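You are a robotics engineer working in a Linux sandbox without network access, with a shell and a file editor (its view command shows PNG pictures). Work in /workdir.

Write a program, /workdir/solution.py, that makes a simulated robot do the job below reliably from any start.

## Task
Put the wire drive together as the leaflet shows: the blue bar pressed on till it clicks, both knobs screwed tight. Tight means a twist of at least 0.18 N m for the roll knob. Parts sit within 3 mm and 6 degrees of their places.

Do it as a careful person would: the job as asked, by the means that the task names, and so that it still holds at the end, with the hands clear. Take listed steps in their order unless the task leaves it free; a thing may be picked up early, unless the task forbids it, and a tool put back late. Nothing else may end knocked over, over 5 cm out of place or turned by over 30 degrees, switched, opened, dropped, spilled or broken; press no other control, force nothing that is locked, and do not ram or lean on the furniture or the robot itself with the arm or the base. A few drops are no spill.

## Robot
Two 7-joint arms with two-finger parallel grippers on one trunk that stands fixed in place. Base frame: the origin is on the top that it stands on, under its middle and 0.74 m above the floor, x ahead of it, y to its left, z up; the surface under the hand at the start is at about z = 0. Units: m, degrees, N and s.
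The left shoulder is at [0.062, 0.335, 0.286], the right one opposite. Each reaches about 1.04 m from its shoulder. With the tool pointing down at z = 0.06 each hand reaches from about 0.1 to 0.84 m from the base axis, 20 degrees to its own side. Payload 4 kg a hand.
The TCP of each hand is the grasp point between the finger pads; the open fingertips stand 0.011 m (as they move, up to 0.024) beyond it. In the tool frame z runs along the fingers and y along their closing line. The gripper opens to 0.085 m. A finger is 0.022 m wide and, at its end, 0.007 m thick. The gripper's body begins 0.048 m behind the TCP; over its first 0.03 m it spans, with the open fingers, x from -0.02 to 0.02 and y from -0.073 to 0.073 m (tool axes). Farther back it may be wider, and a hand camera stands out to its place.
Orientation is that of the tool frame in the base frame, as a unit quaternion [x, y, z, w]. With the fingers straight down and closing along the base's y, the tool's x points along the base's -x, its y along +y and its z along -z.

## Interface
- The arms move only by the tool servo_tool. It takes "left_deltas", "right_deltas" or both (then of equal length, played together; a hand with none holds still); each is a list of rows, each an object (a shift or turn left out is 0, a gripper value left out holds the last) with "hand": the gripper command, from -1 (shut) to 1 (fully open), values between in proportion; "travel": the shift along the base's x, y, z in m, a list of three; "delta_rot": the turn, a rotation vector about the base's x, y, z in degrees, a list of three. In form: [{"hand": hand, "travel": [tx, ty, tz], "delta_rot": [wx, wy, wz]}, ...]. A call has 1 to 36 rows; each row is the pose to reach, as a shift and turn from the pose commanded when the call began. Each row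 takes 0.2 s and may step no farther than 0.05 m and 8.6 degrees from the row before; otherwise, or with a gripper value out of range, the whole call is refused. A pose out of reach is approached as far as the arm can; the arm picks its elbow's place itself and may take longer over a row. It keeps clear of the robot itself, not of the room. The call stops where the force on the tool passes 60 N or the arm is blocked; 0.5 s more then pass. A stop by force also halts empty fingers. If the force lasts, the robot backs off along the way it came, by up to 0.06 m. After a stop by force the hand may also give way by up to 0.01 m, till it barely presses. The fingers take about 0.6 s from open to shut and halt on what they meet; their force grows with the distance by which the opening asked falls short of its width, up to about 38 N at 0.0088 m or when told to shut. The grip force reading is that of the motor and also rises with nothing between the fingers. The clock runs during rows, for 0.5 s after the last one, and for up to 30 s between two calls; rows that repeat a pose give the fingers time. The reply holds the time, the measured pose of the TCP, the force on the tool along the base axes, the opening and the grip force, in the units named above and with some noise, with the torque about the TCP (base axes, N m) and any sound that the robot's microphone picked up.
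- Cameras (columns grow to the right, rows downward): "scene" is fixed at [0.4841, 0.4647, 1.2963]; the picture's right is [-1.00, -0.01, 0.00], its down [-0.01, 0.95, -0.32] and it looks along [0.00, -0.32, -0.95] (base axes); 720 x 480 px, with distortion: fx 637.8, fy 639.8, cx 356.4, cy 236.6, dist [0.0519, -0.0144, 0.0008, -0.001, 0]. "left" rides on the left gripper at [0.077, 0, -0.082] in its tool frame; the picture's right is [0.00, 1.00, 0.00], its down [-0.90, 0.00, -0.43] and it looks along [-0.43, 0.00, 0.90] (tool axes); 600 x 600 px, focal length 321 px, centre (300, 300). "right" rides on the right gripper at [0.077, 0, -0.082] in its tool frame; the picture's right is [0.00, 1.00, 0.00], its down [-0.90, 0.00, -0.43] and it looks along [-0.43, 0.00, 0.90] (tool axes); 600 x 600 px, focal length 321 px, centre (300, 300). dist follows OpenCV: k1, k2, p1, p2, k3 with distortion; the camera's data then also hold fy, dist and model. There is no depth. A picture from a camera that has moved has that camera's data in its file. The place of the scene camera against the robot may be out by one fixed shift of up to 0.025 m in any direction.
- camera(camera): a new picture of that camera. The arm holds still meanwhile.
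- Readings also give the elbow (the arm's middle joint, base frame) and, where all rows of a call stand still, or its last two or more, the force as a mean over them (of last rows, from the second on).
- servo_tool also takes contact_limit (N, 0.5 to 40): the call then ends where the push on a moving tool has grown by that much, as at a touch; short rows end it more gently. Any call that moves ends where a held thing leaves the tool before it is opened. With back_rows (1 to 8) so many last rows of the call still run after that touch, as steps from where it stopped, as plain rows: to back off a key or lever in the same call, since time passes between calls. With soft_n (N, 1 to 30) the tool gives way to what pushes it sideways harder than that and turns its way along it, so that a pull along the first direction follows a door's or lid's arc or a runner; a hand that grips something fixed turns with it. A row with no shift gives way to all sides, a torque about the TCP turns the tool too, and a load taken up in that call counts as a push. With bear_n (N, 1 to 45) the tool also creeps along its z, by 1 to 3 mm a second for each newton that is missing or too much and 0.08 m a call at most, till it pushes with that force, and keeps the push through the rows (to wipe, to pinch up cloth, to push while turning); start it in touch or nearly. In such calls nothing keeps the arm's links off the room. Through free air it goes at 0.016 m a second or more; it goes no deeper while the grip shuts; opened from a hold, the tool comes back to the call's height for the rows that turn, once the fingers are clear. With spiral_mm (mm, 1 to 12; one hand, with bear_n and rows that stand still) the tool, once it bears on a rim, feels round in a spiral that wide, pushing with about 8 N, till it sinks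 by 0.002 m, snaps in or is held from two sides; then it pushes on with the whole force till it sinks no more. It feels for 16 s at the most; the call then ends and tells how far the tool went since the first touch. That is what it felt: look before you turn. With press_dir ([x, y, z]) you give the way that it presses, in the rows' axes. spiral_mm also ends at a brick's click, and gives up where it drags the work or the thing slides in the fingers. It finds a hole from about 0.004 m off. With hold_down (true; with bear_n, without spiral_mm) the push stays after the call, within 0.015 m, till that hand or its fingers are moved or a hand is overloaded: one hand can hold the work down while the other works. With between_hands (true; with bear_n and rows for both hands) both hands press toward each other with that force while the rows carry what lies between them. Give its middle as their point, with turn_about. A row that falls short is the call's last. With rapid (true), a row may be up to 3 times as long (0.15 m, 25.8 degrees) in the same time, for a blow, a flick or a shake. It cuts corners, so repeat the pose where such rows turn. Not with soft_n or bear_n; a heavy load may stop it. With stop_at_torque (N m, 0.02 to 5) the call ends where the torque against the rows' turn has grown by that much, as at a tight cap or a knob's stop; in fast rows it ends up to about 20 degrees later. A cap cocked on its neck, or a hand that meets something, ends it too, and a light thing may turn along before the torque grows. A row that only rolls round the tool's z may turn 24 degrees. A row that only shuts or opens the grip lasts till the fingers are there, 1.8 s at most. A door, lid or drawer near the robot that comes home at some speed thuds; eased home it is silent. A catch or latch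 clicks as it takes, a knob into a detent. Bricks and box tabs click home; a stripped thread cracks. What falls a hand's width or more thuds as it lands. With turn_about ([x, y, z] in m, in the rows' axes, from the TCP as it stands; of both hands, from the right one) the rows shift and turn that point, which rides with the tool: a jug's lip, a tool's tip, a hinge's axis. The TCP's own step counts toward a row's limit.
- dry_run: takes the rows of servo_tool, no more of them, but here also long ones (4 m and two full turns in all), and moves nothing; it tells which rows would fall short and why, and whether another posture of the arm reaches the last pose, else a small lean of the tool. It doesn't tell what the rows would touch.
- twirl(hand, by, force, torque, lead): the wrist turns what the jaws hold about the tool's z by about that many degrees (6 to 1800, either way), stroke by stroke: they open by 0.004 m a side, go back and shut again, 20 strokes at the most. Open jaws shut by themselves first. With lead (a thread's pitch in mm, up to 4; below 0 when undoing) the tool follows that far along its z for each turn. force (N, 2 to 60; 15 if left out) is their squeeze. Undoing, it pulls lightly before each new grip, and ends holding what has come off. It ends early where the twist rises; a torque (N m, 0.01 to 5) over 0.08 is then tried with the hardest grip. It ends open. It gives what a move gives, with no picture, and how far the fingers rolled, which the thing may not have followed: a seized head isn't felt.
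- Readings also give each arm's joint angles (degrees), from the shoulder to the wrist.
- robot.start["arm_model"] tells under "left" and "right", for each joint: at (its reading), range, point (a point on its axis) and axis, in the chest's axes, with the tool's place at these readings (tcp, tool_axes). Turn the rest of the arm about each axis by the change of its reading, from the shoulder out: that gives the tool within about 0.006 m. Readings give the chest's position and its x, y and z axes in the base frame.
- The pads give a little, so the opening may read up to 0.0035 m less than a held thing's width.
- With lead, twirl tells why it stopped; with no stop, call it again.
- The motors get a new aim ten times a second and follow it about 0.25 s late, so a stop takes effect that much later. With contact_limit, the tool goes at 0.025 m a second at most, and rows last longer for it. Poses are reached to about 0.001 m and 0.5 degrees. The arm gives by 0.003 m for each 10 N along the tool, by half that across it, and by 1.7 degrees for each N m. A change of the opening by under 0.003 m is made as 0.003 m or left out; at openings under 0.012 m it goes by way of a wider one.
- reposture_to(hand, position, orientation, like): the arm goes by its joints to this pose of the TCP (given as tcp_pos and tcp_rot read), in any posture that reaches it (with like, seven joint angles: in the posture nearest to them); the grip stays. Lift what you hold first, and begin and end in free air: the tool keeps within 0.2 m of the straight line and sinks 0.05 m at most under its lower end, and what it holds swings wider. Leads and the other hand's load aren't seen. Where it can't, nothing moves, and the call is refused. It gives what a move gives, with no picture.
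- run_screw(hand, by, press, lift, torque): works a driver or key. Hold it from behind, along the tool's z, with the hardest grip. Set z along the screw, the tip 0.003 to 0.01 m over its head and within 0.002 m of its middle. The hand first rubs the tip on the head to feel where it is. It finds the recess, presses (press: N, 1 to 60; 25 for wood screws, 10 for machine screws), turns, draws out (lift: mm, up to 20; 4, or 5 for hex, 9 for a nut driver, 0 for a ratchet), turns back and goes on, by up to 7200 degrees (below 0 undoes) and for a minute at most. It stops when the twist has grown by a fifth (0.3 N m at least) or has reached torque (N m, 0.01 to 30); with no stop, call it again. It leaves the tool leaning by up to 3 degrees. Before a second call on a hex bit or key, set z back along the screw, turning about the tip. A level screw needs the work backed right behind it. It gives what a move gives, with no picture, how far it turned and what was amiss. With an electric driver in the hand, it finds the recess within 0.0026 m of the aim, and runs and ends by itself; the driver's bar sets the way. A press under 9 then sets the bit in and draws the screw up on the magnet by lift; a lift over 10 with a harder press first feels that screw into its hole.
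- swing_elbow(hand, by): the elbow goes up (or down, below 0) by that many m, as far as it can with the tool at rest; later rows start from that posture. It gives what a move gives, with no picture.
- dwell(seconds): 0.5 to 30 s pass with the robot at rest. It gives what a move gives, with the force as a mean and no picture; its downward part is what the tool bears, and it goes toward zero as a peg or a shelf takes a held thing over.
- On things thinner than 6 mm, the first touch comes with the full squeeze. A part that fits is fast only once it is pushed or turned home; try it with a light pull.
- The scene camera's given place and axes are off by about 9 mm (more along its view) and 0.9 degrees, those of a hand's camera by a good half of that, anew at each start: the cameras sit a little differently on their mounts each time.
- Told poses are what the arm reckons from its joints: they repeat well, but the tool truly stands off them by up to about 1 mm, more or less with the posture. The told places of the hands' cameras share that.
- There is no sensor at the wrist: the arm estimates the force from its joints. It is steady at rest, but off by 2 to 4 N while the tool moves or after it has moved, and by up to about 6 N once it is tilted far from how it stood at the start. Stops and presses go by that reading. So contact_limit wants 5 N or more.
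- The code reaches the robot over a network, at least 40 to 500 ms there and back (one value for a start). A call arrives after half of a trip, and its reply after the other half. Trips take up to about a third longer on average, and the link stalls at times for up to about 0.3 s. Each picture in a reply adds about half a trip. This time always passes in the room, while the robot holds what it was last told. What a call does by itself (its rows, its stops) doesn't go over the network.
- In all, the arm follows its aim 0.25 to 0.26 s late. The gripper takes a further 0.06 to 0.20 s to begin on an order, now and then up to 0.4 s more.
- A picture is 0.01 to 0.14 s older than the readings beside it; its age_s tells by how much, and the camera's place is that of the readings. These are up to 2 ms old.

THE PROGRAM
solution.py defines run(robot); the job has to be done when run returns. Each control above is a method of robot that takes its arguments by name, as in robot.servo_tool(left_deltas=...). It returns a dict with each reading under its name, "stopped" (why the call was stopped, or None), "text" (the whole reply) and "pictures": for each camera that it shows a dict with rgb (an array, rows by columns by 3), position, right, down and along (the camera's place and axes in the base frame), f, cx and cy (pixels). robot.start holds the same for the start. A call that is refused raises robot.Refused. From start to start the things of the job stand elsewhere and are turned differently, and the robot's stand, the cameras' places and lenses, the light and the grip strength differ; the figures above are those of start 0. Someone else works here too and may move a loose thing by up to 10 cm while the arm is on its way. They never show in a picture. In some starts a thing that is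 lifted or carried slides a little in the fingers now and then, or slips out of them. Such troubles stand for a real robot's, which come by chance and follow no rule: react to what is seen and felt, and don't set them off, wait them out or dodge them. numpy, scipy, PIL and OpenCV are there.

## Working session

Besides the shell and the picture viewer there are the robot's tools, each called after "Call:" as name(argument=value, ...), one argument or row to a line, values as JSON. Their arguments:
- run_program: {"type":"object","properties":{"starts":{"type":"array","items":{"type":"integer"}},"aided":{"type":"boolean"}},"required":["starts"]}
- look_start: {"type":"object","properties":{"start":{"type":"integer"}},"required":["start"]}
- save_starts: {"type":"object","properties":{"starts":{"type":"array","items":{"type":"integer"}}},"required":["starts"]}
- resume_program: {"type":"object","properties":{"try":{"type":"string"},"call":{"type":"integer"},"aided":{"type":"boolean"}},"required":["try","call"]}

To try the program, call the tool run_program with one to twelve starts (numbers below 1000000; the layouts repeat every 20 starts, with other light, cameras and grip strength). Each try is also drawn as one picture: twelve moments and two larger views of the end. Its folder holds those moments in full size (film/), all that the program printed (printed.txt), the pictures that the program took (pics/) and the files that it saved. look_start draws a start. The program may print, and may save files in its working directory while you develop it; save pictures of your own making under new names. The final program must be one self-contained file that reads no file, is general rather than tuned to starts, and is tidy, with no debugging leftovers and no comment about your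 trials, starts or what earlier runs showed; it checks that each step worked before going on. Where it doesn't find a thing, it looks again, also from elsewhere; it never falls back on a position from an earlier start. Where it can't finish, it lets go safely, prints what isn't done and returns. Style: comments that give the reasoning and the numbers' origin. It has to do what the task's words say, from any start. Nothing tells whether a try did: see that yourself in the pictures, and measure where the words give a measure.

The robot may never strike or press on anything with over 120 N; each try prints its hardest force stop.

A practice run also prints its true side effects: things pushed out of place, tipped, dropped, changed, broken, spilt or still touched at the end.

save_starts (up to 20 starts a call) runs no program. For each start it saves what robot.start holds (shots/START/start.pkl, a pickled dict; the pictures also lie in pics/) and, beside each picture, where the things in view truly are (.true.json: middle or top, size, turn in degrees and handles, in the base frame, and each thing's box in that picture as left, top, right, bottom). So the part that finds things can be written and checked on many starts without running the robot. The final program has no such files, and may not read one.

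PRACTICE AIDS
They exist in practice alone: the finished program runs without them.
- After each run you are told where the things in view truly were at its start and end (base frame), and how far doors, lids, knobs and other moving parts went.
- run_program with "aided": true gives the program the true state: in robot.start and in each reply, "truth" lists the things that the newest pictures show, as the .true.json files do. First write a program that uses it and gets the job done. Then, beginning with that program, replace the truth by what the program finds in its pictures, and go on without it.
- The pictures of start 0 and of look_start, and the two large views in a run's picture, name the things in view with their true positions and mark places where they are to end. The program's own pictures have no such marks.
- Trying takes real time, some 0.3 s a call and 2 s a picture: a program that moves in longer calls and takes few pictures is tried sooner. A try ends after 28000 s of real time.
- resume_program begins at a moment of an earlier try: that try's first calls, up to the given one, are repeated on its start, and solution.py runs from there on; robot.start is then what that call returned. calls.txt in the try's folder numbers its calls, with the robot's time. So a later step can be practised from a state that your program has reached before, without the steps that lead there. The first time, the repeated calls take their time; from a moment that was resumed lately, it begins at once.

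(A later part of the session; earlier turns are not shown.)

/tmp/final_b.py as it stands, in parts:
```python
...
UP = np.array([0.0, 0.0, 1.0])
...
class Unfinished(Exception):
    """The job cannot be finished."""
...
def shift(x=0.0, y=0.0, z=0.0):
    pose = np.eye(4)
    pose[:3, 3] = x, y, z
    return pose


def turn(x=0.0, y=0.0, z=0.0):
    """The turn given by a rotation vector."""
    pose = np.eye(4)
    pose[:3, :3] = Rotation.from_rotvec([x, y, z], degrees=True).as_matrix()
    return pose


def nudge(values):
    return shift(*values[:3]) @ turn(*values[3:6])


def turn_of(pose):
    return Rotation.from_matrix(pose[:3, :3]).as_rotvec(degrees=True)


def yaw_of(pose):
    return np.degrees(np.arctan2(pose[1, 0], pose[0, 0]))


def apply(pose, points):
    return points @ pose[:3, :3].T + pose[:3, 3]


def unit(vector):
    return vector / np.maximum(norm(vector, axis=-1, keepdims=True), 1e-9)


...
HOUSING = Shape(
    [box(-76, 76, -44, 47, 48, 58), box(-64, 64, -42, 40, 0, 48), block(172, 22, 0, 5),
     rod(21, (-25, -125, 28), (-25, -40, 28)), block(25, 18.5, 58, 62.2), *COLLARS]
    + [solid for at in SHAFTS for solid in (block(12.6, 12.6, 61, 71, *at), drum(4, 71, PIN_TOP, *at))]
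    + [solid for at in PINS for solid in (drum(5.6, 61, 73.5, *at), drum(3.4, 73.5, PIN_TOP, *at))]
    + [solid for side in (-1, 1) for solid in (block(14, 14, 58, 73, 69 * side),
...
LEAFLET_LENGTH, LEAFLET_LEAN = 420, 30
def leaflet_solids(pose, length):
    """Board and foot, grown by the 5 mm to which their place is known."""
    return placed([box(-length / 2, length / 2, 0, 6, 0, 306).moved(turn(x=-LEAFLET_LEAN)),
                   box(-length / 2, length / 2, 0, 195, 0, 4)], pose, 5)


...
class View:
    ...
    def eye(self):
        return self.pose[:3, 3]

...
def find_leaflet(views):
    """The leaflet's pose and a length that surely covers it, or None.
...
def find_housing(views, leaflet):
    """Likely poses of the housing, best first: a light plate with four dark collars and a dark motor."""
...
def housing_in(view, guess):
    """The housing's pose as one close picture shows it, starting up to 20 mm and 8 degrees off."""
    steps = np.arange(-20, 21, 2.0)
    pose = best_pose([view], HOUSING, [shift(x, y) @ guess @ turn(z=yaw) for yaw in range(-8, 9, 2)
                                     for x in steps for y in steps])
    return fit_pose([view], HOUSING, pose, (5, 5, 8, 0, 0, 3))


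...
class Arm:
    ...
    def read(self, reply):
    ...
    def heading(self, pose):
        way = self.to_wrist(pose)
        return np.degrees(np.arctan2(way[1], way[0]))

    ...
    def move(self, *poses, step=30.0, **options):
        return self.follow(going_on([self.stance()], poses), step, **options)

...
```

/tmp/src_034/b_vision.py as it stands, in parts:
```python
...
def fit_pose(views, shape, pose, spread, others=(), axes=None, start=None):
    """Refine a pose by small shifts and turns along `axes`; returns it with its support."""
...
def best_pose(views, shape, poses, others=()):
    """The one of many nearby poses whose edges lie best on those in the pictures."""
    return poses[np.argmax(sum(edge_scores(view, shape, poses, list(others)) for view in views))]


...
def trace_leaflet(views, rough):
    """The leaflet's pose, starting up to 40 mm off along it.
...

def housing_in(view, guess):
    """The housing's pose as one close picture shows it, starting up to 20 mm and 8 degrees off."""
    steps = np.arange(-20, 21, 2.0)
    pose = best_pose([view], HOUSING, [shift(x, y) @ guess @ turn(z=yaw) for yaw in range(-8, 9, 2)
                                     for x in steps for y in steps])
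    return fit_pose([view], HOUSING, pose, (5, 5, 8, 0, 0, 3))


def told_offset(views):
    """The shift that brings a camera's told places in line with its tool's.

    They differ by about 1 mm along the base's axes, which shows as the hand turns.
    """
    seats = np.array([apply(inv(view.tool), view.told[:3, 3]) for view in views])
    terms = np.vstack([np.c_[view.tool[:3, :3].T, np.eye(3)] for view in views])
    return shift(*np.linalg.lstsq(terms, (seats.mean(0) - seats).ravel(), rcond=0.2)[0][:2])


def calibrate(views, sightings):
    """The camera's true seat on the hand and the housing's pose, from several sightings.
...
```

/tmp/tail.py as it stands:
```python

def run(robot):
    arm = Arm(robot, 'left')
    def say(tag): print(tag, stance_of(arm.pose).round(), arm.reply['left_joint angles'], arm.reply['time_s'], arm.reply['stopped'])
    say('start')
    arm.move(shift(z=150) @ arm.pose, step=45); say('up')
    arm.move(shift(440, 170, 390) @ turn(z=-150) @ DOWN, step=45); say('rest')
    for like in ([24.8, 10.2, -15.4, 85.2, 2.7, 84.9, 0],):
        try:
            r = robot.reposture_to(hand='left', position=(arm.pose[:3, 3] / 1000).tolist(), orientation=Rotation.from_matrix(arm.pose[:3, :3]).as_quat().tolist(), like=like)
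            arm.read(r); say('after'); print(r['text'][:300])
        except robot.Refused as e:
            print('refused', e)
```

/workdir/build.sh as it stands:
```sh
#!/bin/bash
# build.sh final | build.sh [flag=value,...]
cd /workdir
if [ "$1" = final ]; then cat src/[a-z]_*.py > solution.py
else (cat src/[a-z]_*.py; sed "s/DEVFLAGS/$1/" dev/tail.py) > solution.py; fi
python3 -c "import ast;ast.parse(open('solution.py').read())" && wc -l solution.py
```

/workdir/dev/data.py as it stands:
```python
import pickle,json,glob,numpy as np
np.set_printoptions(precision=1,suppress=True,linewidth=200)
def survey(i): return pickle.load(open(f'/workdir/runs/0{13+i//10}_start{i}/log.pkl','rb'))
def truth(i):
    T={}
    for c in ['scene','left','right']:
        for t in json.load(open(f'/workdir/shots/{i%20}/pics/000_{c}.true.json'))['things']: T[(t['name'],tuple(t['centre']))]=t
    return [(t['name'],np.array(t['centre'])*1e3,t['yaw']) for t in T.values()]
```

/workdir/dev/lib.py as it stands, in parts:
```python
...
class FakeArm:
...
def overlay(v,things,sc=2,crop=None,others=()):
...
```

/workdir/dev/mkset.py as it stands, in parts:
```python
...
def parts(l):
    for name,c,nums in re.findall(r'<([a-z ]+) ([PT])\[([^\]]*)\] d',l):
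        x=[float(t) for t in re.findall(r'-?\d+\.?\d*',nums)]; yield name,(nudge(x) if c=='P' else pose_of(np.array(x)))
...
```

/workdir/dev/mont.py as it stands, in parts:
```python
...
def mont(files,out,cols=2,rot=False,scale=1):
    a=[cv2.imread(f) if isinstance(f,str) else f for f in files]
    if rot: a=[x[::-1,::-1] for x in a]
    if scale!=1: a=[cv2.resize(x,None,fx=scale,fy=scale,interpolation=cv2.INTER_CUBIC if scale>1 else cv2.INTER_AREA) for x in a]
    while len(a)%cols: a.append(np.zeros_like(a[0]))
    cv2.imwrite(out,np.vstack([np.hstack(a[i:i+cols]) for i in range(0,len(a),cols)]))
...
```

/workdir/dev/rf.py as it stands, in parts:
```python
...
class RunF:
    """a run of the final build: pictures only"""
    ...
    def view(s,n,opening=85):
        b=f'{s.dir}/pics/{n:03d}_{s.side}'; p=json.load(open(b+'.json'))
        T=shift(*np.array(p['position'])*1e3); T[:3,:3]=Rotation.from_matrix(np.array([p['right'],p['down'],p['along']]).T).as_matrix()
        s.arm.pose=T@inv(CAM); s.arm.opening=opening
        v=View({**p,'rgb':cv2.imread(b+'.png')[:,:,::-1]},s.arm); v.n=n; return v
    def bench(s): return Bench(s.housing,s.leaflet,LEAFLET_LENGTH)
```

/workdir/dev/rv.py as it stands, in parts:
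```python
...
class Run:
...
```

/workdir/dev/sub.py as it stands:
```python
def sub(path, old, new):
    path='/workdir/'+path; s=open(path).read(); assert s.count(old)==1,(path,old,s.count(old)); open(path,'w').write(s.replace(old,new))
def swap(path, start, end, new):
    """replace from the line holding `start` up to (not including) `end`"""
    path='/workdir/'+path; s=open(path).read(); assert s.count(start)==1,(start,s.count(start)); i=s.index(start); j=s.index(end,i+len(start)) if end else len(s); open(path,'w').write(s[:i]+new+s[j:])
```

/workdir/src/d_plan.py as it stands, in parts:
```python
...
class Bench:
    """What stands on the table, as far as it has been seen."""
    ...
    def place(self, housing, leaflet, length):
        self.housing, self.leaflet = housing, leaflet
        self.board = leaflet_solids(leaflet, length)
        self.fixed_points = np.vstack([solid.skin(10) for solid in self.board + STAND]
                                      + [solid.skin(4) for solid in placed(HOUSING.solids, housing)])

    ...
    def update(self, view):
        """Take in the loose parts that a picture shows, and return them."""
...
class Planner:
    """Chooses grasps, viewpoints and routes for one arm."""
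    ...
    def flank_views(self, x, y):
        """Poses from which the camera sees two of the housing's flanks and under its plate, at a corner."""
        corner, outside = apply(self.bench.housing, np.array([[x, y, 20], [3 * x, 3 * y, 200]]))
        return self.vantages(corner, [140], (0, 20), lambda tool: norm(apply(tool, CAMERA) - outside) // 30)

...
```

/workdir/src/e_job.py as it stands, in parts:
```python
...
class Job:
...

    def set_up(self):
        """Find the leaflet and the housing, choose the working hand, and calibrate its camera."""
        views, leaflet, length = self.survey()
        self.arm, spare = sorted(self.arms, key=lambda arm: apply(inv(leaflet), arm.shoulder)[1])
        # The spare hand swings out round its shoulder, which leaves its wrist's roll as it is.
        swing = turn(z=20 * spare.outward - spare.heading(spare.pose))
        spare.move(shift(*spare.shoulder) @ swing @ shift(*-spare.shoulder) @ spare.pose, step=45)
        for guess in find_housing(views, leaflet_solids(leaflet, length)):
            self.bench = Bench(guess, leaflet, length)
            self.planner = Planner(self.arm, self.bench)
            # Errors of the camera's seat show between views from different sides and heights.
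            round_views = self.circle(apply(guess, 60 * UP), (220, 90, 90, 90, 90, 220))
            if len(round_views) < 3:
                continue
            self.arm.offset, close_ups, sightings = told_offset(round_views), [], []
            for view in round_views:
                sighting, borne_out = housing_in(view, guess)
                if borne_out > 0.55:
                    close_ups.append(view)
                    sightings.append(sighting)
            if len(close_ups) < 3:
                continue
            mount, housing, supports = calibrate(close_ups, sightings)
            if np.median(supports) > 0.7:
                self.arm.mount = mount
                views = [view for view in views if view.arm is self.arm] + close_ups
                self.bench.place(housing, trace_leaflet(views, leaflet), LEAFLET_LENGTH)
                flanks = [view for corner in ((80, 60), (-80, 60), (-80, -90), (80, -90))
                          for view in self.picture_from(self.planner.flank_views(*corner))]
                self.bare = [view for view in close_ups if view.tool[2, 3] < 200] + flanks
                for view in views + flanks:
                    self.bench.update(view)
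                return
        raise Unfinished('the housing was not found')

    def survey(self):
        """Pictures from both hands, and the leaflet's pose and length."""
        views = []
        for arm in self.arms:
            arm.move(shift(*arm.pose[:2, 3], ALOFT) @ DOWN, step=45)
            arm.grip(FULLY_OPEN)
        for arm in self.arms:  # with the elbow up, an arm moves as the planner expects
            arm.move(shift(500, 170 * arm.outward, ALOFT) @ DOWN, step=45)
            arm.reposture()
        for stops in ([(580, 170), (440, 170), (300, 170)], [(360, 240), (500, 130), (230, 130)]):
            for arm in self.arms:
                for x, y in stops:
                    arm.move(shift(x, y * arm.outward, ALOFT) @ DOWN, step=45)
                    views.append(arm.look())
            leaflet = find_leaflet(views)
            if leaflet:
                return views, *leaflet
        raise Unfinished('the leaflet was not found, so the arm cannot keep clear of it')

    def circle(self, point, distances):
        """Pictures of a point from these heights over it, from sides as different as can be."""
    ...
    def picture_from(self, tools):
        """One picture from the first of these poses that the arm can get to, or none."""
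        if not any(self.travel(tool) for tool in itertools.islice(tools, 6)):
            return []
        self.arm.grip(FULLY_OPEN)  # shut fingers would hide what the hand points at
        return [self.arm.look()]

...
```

View /workdir/pics/sheet.png

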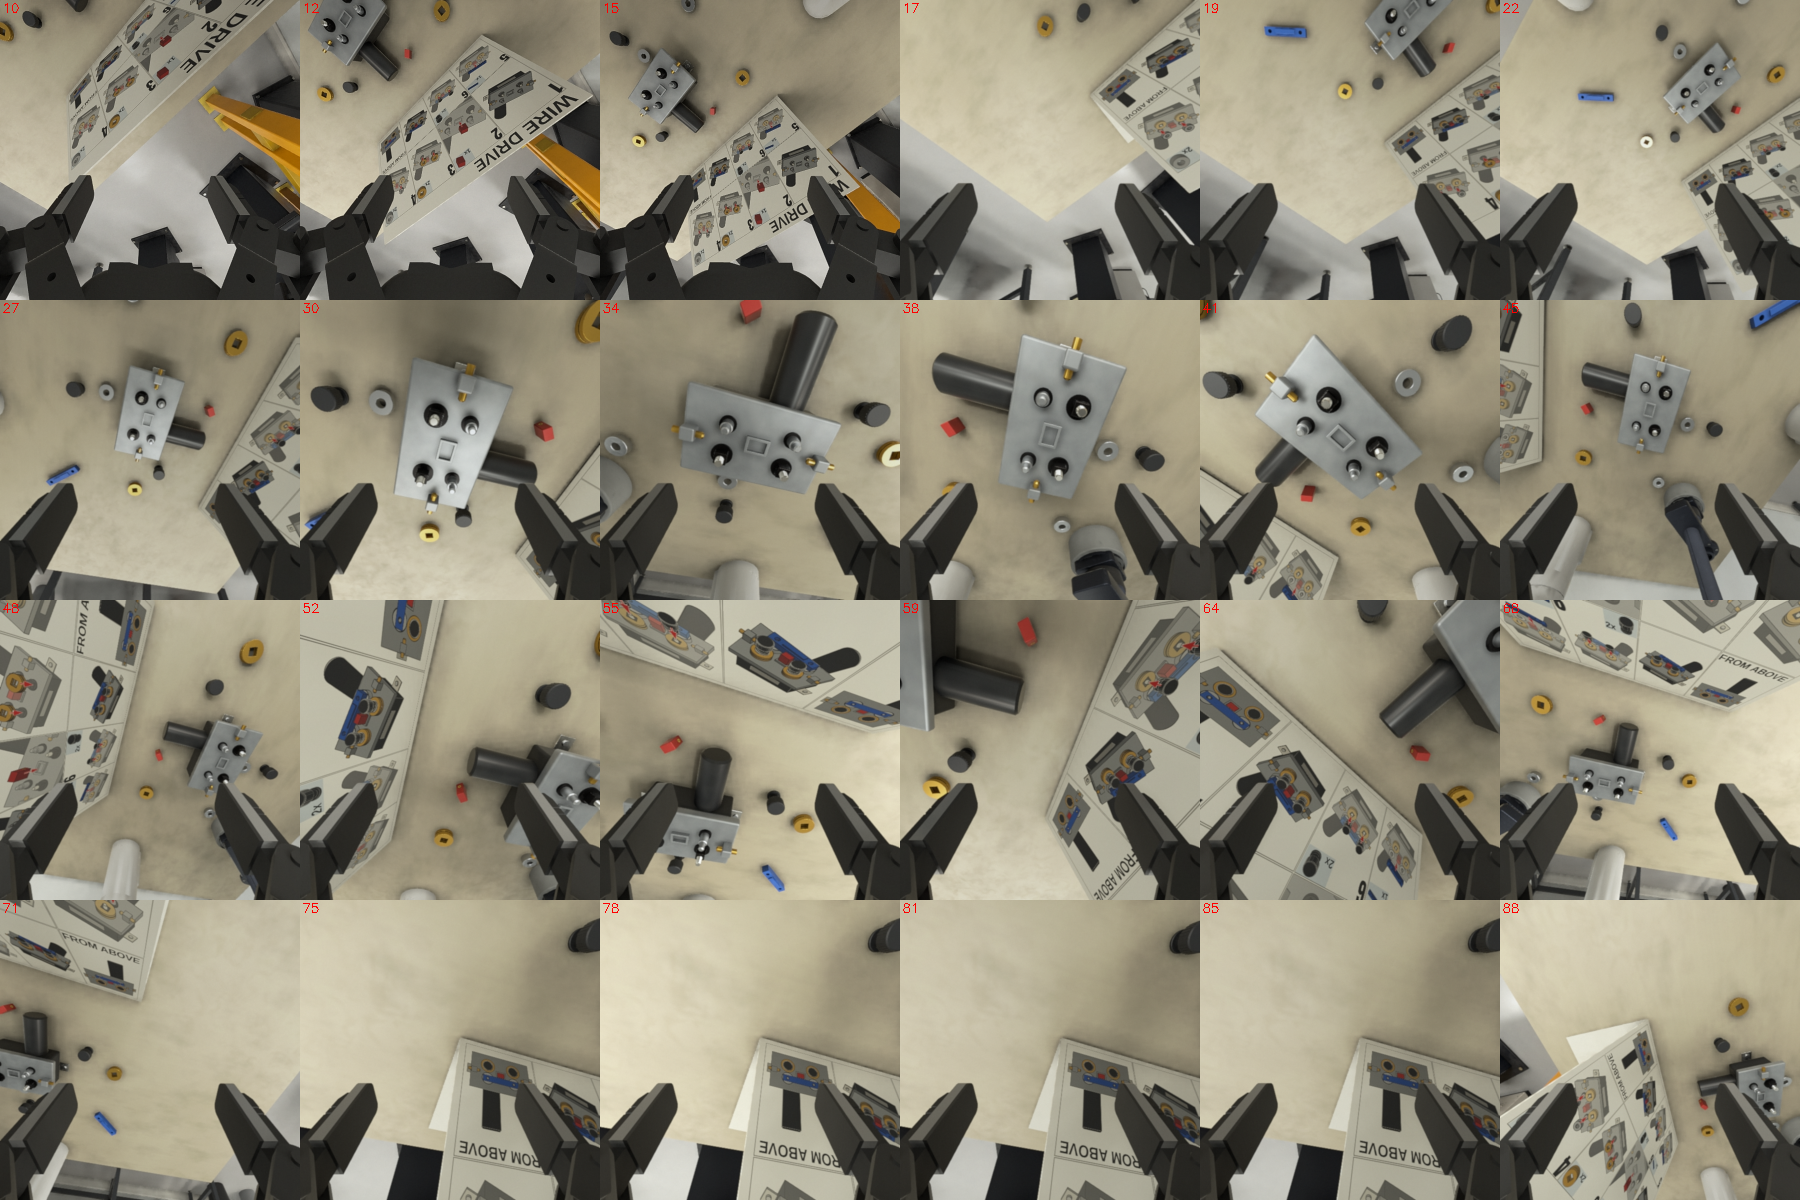

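```bash
cd /workdir && cat > dev/t_h905.py <<'E'
exec(open('/workdir/dev/rf.py').read())
def bare(d,side):
    o=RunF.__new__(RunF); o.dir=d; o.side=side; o.arm=FakeArm(); o.ns=sorted(int(os.path.basename(f).split('_')[0]) for f in glob.glob(d+f'/pics/*_{side}.png'))[1:]; return o
if __name__=='__main__':
    d='/workdir/runs/038_start905'; l,r=bare(d,'left'),bare(d,'right')
    sv=[l.view(n) for n in l.ns]+[r.view(n) for n in r.ns[:3]]
    lf,L=find_leaflet(sv); G=find_housing(sv,leaflet_solids(lf,L))
    for g in G: print(g[:2,3],yaw_of(g))
    T=[]
    for n in r.ns[3:9]:
        v=r.view(n); p,s=housing_in(v,G[0]); print(n,p[:3,3],round(yaw_of(p),1),round(s,2))
        T.append(overlay(v,[(HOUSING,p)],2,(p[:3,3]+[0,0,60],500)))
    mont(T,'/workdir/pics/t.png',3)
E
python3 dev/t_h905.py
```

```text
[255. -43.] 140.0
[420.  29.] -59.999999999999986
[573. -85.] -140.0
27 [252.9 -46.2  14.8] 135.0 0.91
30 [252.6 -46.9   9.3] 135.3 0.6
34 [260.8 -41.1   5.4] 137.3 0.48
38 [265.3 -48.6   2.5] 135.1 0.49
41 [261.9 -54.3   3.4] 134.3 0.46
45 [271.  -52.8  12. ] 135.2 0.8
```

View /workdir/pics/t.png

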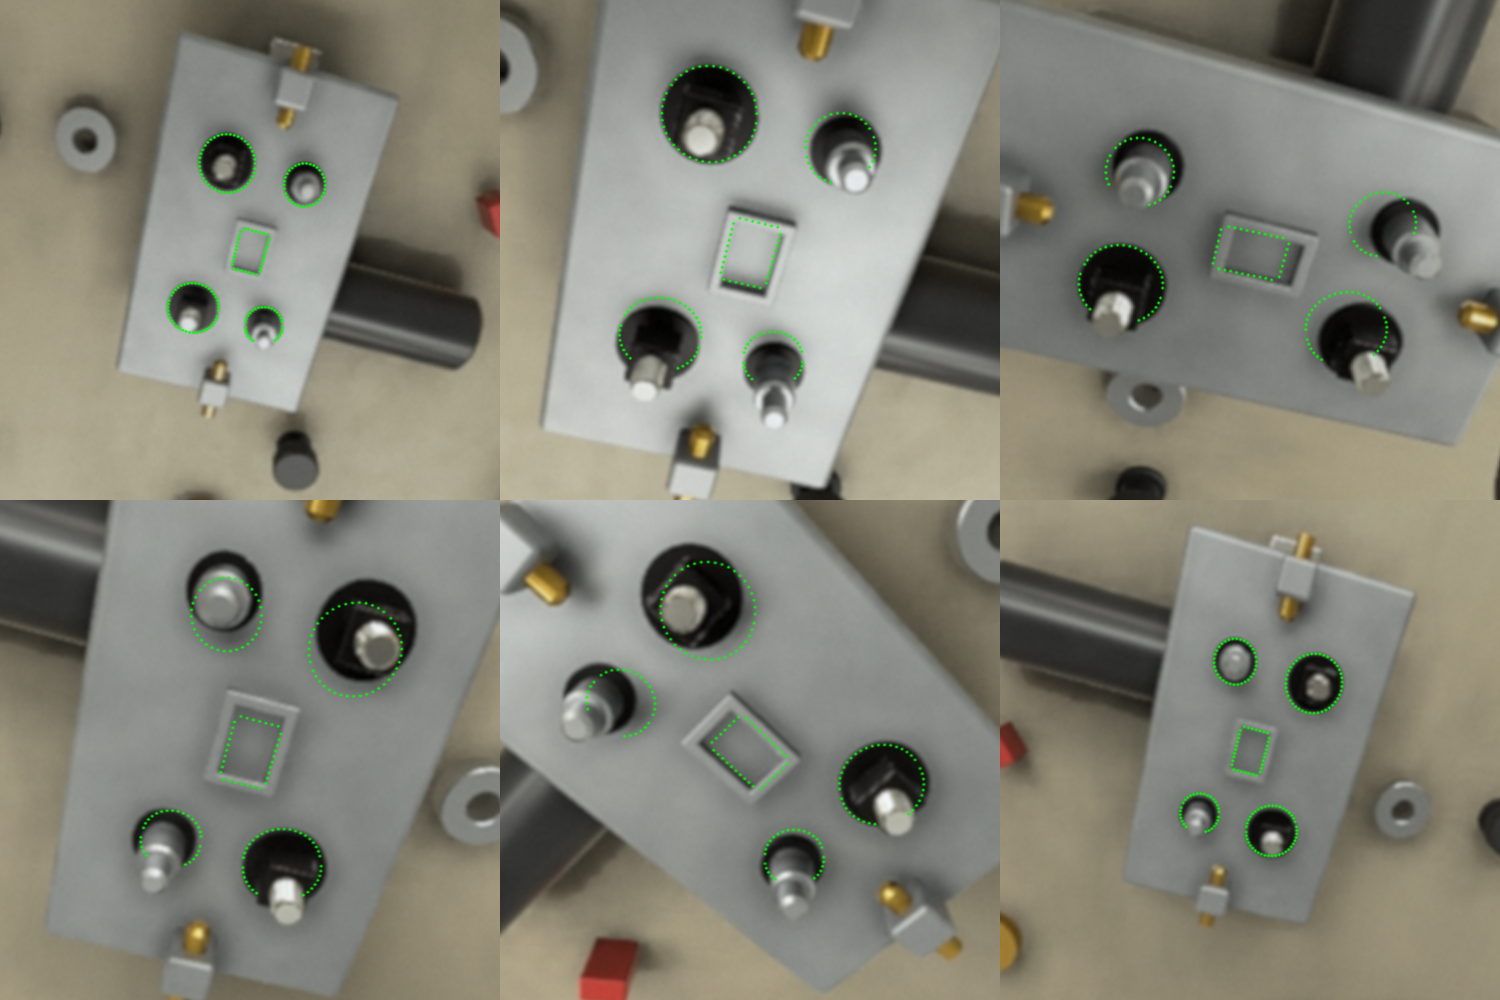

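```bash
cd /workdir && cat > dev/t_mounts.py <<'E'
exec(open('/workdir/dev/lib.py').read())
np.set_printoptions(precision=1,suppress=True,linewidth=200)
M={}
for f in sorted(glob.glob('/workdir/runs/*/log.pkl')):
    try: L=pickle.load(open(f,'rb'))
    except Exception: continue
    if len(L)>3: m=L[3][0]; M[f.split('_start')[1].split('/')[0]]=np.r_[m[:3,3],turn_of(m)]
A=np.array(list(M.values())); print(len(A)); print('mean',A.mean(0)); print('sd',A.std(0).round(2).tolist()); print('min',A.min(0)); print('max',A.max(0))
print(np.sort(A[:,2])); print(np.sort(np.abs(A[:,:2]).ravel())[-12:])
E
python3 dev/t_mounts.py
```

```text
Traceback (most recent call last):
  File "/workdir/dev/t_mounts.py", line 7, in <module>
    if len(L)>3: m=L[3][0]; M[f.split('_start')[1].split('/')[0]]=np.r_[m[:3,3],turn_of(m)]
                   ~~~~^^^
KeyError: 0
```

```bash
cd /workdir && sed -i 's/if len(L)>3: m=/if isinstance(L,tuple) and len(L)>3 and isinstance(L[3],tuple): m=/' dev/t_mounts.py && python3 dev/t_mounts.py
```

```text
86
mean [-0.1 -0.4 -1.2 -0.  -0.   0. ]
sd [3.08, 3.45, 6.11, 0.35, 0.31, 0.27]
min [ -6.1  -9.  -18.   -1.   -0.8  -0.7]
max [ 7.3  9.1 14.8  0.8  0.6  0.7]
[-18.  -13.7 -13.  -12.3 -11.7 -11.3 -10.2  -9.9  -9.4  -7.7  -7.3  -6.6  -6.3  -5.9  -5.9  -5.8  -5.7  -5.7  -5.5  -5.3  -5.1  -5.   -5.   -5.   -4.5  -4.2  -4.2  -4.1  -3.8  -3.7  -3.6  -3.1  -3.
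  -2.9  -2.6  -2.5  -2.5  -2.5  -2.3  -2.3  -2.1  -1.9  -1.8  -1.7  -1.7  -1.5  -1.5  -1.3  -0.8  -0.6  -0.5   0.    0.1   0.2   0.2   0.2   0.4   1.3   1.4   1.5   1.5   1.6   1.7   2.4   2.5   2.8
   2.9   3.    3.3   3.6   4.    4.6   5.3   5.5   5.8   5.8   6.1   6.6   6.8   7.7   8.5   9.   10.5  11.2  14.1  14.8]
[6.1 6.2 6.2 6.3 6.5 7.3 7.4 7.9 7.9 8.5 9.  9.1]
```

```bash
cd /workdir && python3 - <<'E'
exec(open('dev/sub.py').read())
swap('src/b_vision.py','def housing_in(view, guess):','def told_offset','''def housing_in(view, guess):
    """The housing's pose as one close picture shows it, starting up to 24 mm and 8 degrees off.

    The camera's told place errs most along its view, so the housing may also seem that much nearer or farther.
    """
    steps, nearer = np.arange(-24, 25, 2.0), unit(view.eye - apply(guess, 60 * UP))
    turned = np.array([guess @ turn(z=yaw) for yaw in range(-8, 9, 2)])
    poses = np.vstack([shift(x, y) @ turned for x in steps for y in steps])
    poses = [best_pose([view], HOUSING, shift(*depth * nearer) @ poses) for depth in steps[::3]]
    return max((fit_pose([view], HOUSING, pose, (5, 5, 8, 0, 0, 3)) for pose in poses), key=lambda fit: fit[1])


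''')
swap('src/e_job.py','    def set_up(self):','    def survey(self):','''    def set_up(self):
        """Find the leaflet and the housing, choose the working hand, and calibrate its camera."""
        views, leaflet, length = self.survey()
        self.arm, spare = sorted(self.arms, key=lambda arm: apply(inv(leaflet), arm.shoulder)[1])
        # The spare hand swings out round its shoulder, which leaves its wrist's roll as it is.
        swing = turn(z=20 * spare.outward - spare.heading(spare.pose))
        spare.move(shift(*spare.shoulder) @ swing @ shift(*-spare.shoulder) @ spare.pose, step=45)
        for _ in range(3):
            for guess in find_housing(views, leaflet_solids(leaflet, length)):
                self.bench = Bench(guess, leaflet, length)
                self.planner = Planner(self.arm, self.bench)
                close_ups, housing = self.calibrate_on(guess)
                if housing is not None:
                    self.take_stock([view for view in views if view.arm is self.arm], close_ups, housing)
                    return
            views += self.circle(apply(leaflet, np.array([0, -200, 0])), [300] * 3)
        raise Unfinished('the housing was not found')

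    def calibrate_on(self, guess):
        """Calibrate the camera where the housing may be; the pictures that show it, and its pose or None."""
        # Errors of the camera's seat show between views from different sides and heights.
        views = self.circle(apply(guess, 60 * UP), (220, 90, 90, 90, 90, 220))
        if len(views) > 2:
            self.arm.offset = told_offset(views)
            fits = [(view, *housing_in(view, guess)) for view in views]
            views = [view for view, _, borne_out in fits if borne_out > 0.55]
            if len(views) > 2:
                mount, housing, supports = calibrate(views, [pose for view, pose, _ in fits if view in views])
                if np.median(supports) > 0.7:
                    self.arm.mount = mount
                    return views, housing
        return [], None

    def take_stock(self, overviews, close_ups, housing):
        """Settle where housing and leaflet stand, look at the housing's flanks, and note the loose parts."""
        self.bench.place(housing, trace_leaflet(overviews + close_ups, self.bench.leaflet), LEAFLET_LENGTH)
        flanks = [view for corner in ((80, 60), (-80, 60), (-80, -90), (80, -90))
                  for view in self.picture_from(self.planner.flank_views(*corner))]
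        self.bare = [view for view in close_ups if view.tool[2, 3] < 200] + flanks
        for view in overviews + close_ups + flanks:
            self.bench.update(view)

''')
E
time python3 dev/t_h905.py; cat dev/t_leaf.py
```

```text
[255. -43.] 140.0
[420.  29.] -59.999999999999986
[573. -85.] -140.0
27 [252.9 -46.2  14.8] 135.0 0.91
30 [252.  -46.   15.8] 135.1 0.98
34 [265.1 -39.8  15.9] 135.0 0.88
38 [271.4 -52.3  15.5] 135.2 0.95
41 [263.6 -59.5  15.7] 135.1 0.92
45 [271.1 -52.8  13.2] 135.2 0.83
exec(open('/workdir/dev/rv.py').read())
def truth(start):
    for t in json.load(open(f'/workdir/shots/{start%20}/pics/000_scene.true.json'))['things']:
        if t['name']=='leaflet': return shift(*np.array(t['centre'][:2])*1e3)@turn(z=t['yaw'])@shift(y=-96.5),t['size']
if __name__=='__main__':
  for d in sorted(sum((glob.glob(f'/workdir/runs/{p}_*') for p in sys.argv[1].split(',')),[])):
    s,tape,trace,*rest=pickle.load(open(d+'/log.pkl','rb')); T,size=truth(int(d.split('start')[1]))
    g=lambda key:[nudge(np.array(re.findall(r'-?\d+\.?\d*',l.split('P[')[1].split(']')[0]),float)) for l in trace if key in l and 'P[' in l][-1]
    a,b=inv(T)@g('find_leaflet->'),inv(T)@g('trace_leaflet->')
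    print(d[-3:],'rough',a[:2,3],round(yaw_of(a),1),[l for l in trace if 'find_leaflet->' in l][-1].split(',')[-1][:7],'traced',b[:2,3],round(yaw_of(b),1))
real	0m12.752s
user	0m13.144s
sys	0m0.144s
```

```bash
cd /workdir && cat > dev/t_setup.py <<'E'
import os; os.environ['OMP_NUM_THREADS']=os.environ['OPENBLAS_NUM_THREADS']='1'
exec(open('/workdir/dev/rv.py').read()); cv2.setNumThreads(1)
def truth(start):
    for t in json.load(open(f'/workdir/shots/{start%20}/pics/000_scene.true.json'))['things']:
        if t['name']=='leaflet': return shift(*np.array(t['centre'][:2])*1e3)@turn(z=t['yaw'])@shift(y=-96.5)
part=int(sys.argv[2]); rng=np.random.default_rng(part+int(sys.argv[3]))
for d in sorted(sum((glob.glob(f'/workdir/runs/{p}_*') for p in sys.argv[1].split(',')),[]))[part::2]:
    r=Run(d); true=r.arms[r.side].mount.copy(); H=r.housing; T=truth(int(d.split('start')[1]))
    sd=np.array([3,3,6,.3,.3,.3]); err={h:np.clip(rng.normal(0,2.2,6),-4,4)*sd for h in r.arms}
    err[r.side][2]=rng.choice([-1,1])*rng.uniform(12,24)
    ns=sorted(r.files); first=int([l for l in r.trace if 'find_leaflet->' in l][-1][:4]); last=max(r.close)
    def view(n):
        v=r.view(n); h=v.arm.side
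        v.told=v.told@(true@inv(nudge(err[h])) if h==r.side else inv(nudge(err[h]*0.7))); return v
    sv=[view(n) for n in ns if n<=first]; rv=[view(n) for n in ns if first<n<=last][-6:]
    for a in r.arms.values(): a.mount=a.offset=np.eye(4)
    t0=time.time(); f=find_leaflet(sv)
    if not f: print(d[-3:],err[r.side],'NO LEAFLET',flush=True); continue
    lf,L=f; a=inv(T)@lf
    G=find_housing(sv,leaflet_solids(lf,L)); e=[inv(H)@g for g in G]; k=int(np.argmin([norm(x[:2,3]) for x in e]))
    arm=r.arms[r.side]; arm.offset=told_offset(rv); F=[housing_in(v,G[k]) for v in rv]; ok=[i for i in range(len(F)) if F[i][1]>.55]
    s=f'{d[-3:]} err {err[r.side]} leaf {a[:2,3]} {yaw_of(a):.1f} +{(L-420)/2:.0f} guess#{k} {e[k][:2,3]} {yaw_of(e[k]):.0f} sup {" ".join(f"{x[1]:.2f}" for x in F)}'
    if len(ok)>2:
        m,H2,sup=calibrate([rv[i] for i in ok],[F[i][0] for i in ok]); arm.mount=m; dm=inv(nudge(err[r.side]))@m
        b=inv(T)@trace_leaflet([v for v in sv if v.arm is arm]+rv,lf)
        s+=f' | cal {np.median(sup):.2f} dH {norm((inv(H)@H2)[:2,3]):.2f} dm {norm(dm[:3,3]):.2f} traced {b[:2,3]}'
    else: s+=' FAILED'
    print(s,f'{time.time()-t0:.0f}s',flush=True)
E
(python3 dev/t_setup.py 030,031,037 0 0 > /tmp/su0.txt 2>&1 &  python3 dev/t_setup.py 030,031,037 1 0 > /tmp/su1.txt 2>&1; wait); cat /tmp/su0.txt /tmp/su1.txt
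```

```text
500 err [  0.8  -0.9 -12.4   0.1  -0.4   0.2] leaf [-3.5 11.6] -2.0 +23 guess#0 [1.6 5. ] -0 sup 0.98 0.99 0.98 0.99 0.98 0.99 | cal 0.98 dH 0.03 dm 0.69 traced [-3.9 -0.4] 13s
502 err [-8.2 -4.8 24.  -0.2  0.3  0.7] leaf [-5.   4.6] -0.0 +36 guess#0 [-0.4 -5.6] -0 sup 1.00 0.99 1.00 0.98 0.99 0.99 | cal 0.99 dH 0.06 dm 0.84 traced [-5.  -1.4] 12s
504 err [ 3.6  1.4 18.9 -0.4 -0.1  0.5] leaf [-12.   -0.9] 1.0 +34 guess#0 [11.5  6.7] 5 sup 1.00 1.00 0.99 0.98 0.99 0.99 | cal 0.99 dH 0.05 dm 0.81 traced [-1.9 -2.8] 13s
506 err [ 10.    8.9 -12.7   0.2  -0.2   1. ] leaf [5.8 0.6] 1.0 +19 guess#0 [-5.  -3.6] 0 sup 0.99 0.99 1.00 0.99 0.99 1.00 | cal 0.99 dH 0.10 dm 1.21 traced [-4.1 -3.5] 13s
508 err [-8.5  2.6 23.3  0.5 -0.8 -0.4] leaf [  0.3 -11.4] -2.0 +24 guess#0 [-2.   7.6] -0 sup 0.98 1.00 0.98 0.99 0.99 0.99 | cal 1.00 dH 0.06 dm 0.10 traced [-1.4 -3.3] 13s
510 err [  4.2 -12.  -18.4   0.5   0.7  -0.4] leaf [-6.3  7.8] 1.0 +28 guess#0 [10.4 -8.9] 0 sup 0.99 1.00 1.00 0.99 0.99 0.99 | cal 0.99 dH 0.01 dm 0.80 traced [ 3.8 -2. ] 13s
600 err [-4.2 -2.5 13.8 -0.8  0.4  0.4] leaf [ 6.8 -4. ] -1.0 +19 guess#0 [-7.4 -3.2] 0 sup 0.99 0.98 0.98 1.00 0.99 1.00 | cal 0.99 dH 0.01 dm 0.13 traced [0.9 0.1] 12s
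602 err [ 6.8  1.1 20.8 -0.9 -0.9  0.3] leaf [0.7 4.1] -0.0 +28 guess#0 [-8.7 -2.7] -0 sup 0.98 0.99 0.99 0.99 0.98 1.00 | cal 0.99 dH 0.02 dm 1.17 traced [-3.3 -1.9] 12s
605 err [ 4.6 -5.  18.7  0.5  0.6  0.8] leaf [-4.9 -1.7] 0.0 +28 guess#0 [ 6.9 -7.1] 6 sup 0.99 1.00 0.99 0.99 1.00 0.99 | cal 0.99 dH 0.03 dm 0.04 traced [ 1.1 -3.7] 13s
612 err [ 0.5 -9.4 19.5 -0.5 -0.9  0.2] leaf [-11.8   4.7] 0.0 +22 guess#0 [ 1.2 -1.2] -0 sup 0.99 0.99 0.99 1.00 0.98 0.99 | cal 0.99 dH 0.03 dm 1.18 traced [-5.8 -1.3] 13s
615 err [  6.9   9.3 -16.4  -1.2   0.8   0.2] leaf [ 7.6 -0.9] -1.0 +31 guess#0 [-4.7 -1.3] -0 sup 0.99 0.97 0.99 1.00 0.98 0.99 | cal 0.99 dH 0.02 dm 0.39 traced [ 1.6 -0.8] 13s
618 err [  7.1  -1.9 -21.3  -0.6  -0.3  -0. ] leaf [  1.9 -18. ] -0.0 +27 guess#0 [-6.9 15.8] -0 sup 0.99 0.98 1.00 0.99 0.99 0.99 | cal 0.99 dH 0.01 dm 0.01 traced [-0.1 -2. ] 13s
802 err [-3.5 -1.6 23.1 -0.   0.1 -1. ] leaf [-8.3 -8.4] 1.0 +42 guess#0 [-3.3  0.1] 0 sup 0.98 0.99 1.00 0.99 0.99 0.99 | cal 0.99 dH 0.08 dm 1.31 traced [ 9.6 -2.1] 14s
811 err [-9.7  6.8 18.3 -0.2 -0.1 -0.7] leaf [-12.1   2.1] 0.0 +36 guess#0 [-14.   8.] -0 sup 0.99 0.99 1.00 0.99 1.00 0.99 | cal 0.99 dH 0.07 dm 0.89 traced [ 3.9 -1.9] 13s
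815 err [ -3.1 -12.   19.2   0.7  -0.   -0.2] leaf [-16.6  11.6] -0.0 +24 guess#0 [10.3 -9.9] -1 sup 1.00 0.99 0.99 1.00 0.99 1.00 | cal 0.99 dH 0.05 dm 0.23 traced [-0.6 -0.4] 13s
818 err [ 4.8  5.3 23.   0.1 -0.9 -0.3] leaf [  1.1 -13.7] -2.0 +32 guess#0 [-10.9   3.5] 0 sup 0.99 0.99 1.00 0.99 0.99 1.00 | cal 0.99 dH 0.01 dm 0.18 traced [-0.5 -1.6] 14s
501 err [ 2.3  5.4 21.5 -0.9  0.6  0.3] leaf [28.7 -6.2] -0.0 +31 guess#0 [-17.   -8.6] 0 sup 0.98 0.97 1.00 0.99 0.99 0.43 | cal 0.99 dH 0.01 dm 0.12 traced [ 0.7 -0.2] 13s
503 err [ -3.2   4.  -18.5  -0.2  -0.5  -0.2] leaf [  0.5 -18.3] 1.0 +30 guess#0 [ 1.3 17.2] 0 sup 0.99 0.99 0.61 0.99 0.99 1.00 | cal 0.99 dH 0.01 dm 0.39 traced [ 0.2 -2.3] 12s
505 err [ 12.    4.3 -22.2  -0.3  -1.1   0.1] leaf [-0.1  0.3] 2.0 +31 guess#0 [ 7.3 -6.3] 5 sup 0.99 1.00 0.99 0.98 1.00 1.00 | cal 1.00 dH 0.06 dm 1.07 traced [-3.9 -3.9] 13s
507 err [-4.5 -0.5 14.3 -0.1  0.1  0. ] leaf [  4.8 -13.1] -0.0 +35 guess#0 [-5.9  2.8] 1 sup 1.00 0.99 1.00 1.00 1.00 1.00 | cal 0.99 dH 0.01 dm 0.76 traced [4.8 0.9] 13s
509 err [ 5.8 -7.1 21.7 -0.  -0.8 -0.2] leaf [-6.9  2.4] 1.0 +32 guess#0 [ 1.2 -4. ] 1 sup 1.00 0.98 0.99 0.99 0.99 0.99 | cal 0.99 dH 0.03 dm 0.09 traced [ 3.2 -1.4] 13s
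511 err [-10.9   1.7  14.9  -0.2  -0.5   0.5] leaf [  2.6 -25.8] 1.0 +36 guess#0 [-7.1 10.3] -0 sup 0.99 0.99 1.00 0.99 0.99 0.99 | cal 0.99 dH 0.16 dm 1.05 traced [ 0.3 -9.9] 13s
601 err [  1.3 -10.8  17.1   0.6   0.4  -0.4] leaf [10.2 -8.4] -0.0 +42 guess#0 [ 6.9 -5.7] 0 sup 0.99 0.99 0.99 1.00 1.00 0.99 | cal 0.99 dH 0.11 dm 1.09 traced [6.2 1.6] 13s
604 err [  5.7  -0.8 -24.    0.8   0.3  -0.6] leaf [ 5.9 11.5] -0.0 +19 guess#0 [ 11.9 -14.7] 5 sup 0.68 0.60 0.99 0.99 0.99 0.99 | cal 0.99 dH 0.12 dm 0.64 traced [ 1.9 -0.5] 13s
607 err [ 11.6  -0.7 -20.7   0.1  -0.1   0.6] leaf [-0.1  3.9] -0.0 +32 guess#0 [ 4.3 -6.8] 0 sup 1.00 0.98 1.00 1.00 0.99 0.99 | cal 0.99 dH 0.03 dm 1.09 traced [-2.1 -2.1] 13s
613 err [-12.    4.1  21.1  -0.7  -0.8   0.4] leaf [  3.1 -14.5] 1.0 +28 guess#0 [-6.7 11.1] -1 sup 0.99 0.99 0.99 1.00 1.00 0.65 | cal 1.00 dH 0.01 dm 0.78 traced [-3.1 -2.6] 13s
616 err [-5.6 -2.1 13.8  0.  -0.7 -0.7] leaf [ 10.1 -16.2] -0.0 +36 guess#0 [-1.9  8. ] 0 sup 0.99 1.00 1.00 0.99 0.99 1.00 | cal 0.99 dH 0.05 dm 0.66 traced [ 2.1 -2.2] 12s
619 err [-7.7  5.5 18.3 -0.7 -0.6 -0.3] leaf [-6.8  9.7] -1.0 +23 guess#0 [-13.4  12.6] -0 sup 0.98 0.98 0.96 0.98 0.99 0.96 | cal 0.97 dH 0.04 dm 0.25 traced [ 1.  -0.5] 13s
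807 err [ -4.2   1.5 -23.7   0.4   1.2   0.1] leaf [4.3 8. ] -1.0 +18 guess#0 [1.6 1.9] -0 sup 0.99 0.99 0.99 1.00 0.99 0.99 | cal 0.99 dH 0.06 dm 0.13 traced [ 0.1 -1.9] 14s
813 err [ -3.8  -7.7 -16.4   0.9   0.3   0.1] leaf [ 12.6 -12. ] -1.0 +19 guess#0 [17.   5.1] -0 sup 1.00 1.00 0.54 1.00 0.98 0.58 | cal 0.99 dH 0.03 dm 0.14 traced [-1.3 -1.7] 13s
816 err [  1.1  -3.  -19.2   0.6  -1.2   0. ] leaf [ 16.5 -11.1] 1.0 +44 guess#0 [ 1.2 11.1] -0 sup 1.00 0.99 1.00 1.00 1.00 1.00 | cal 0.99 dH 0.01 dm 0.08 traced [ 0.3 -1.4] 13s
819 err [ 2.5 -4.4 18.8 -0.8  1.2 -0.6] leaf [-13.6  -5. ] 0.0 +38 guess#0 [ -5.  -12.1] -0 sup 0.98 0.98 0.99 0.99 0.99 0.99 | cal 0.99 dH 0.11 dm 1.05 traced [ 2.4 -3. ] 14s
```

```bash
cd /workdir && ./build.sh final && awk 'length>120{print FILENAME": "FNR": "length}' solution.py; cp solution.py /tmp/final_c.py; cp -r src /tmp/src_039
```

```text
2093 solution.py
```

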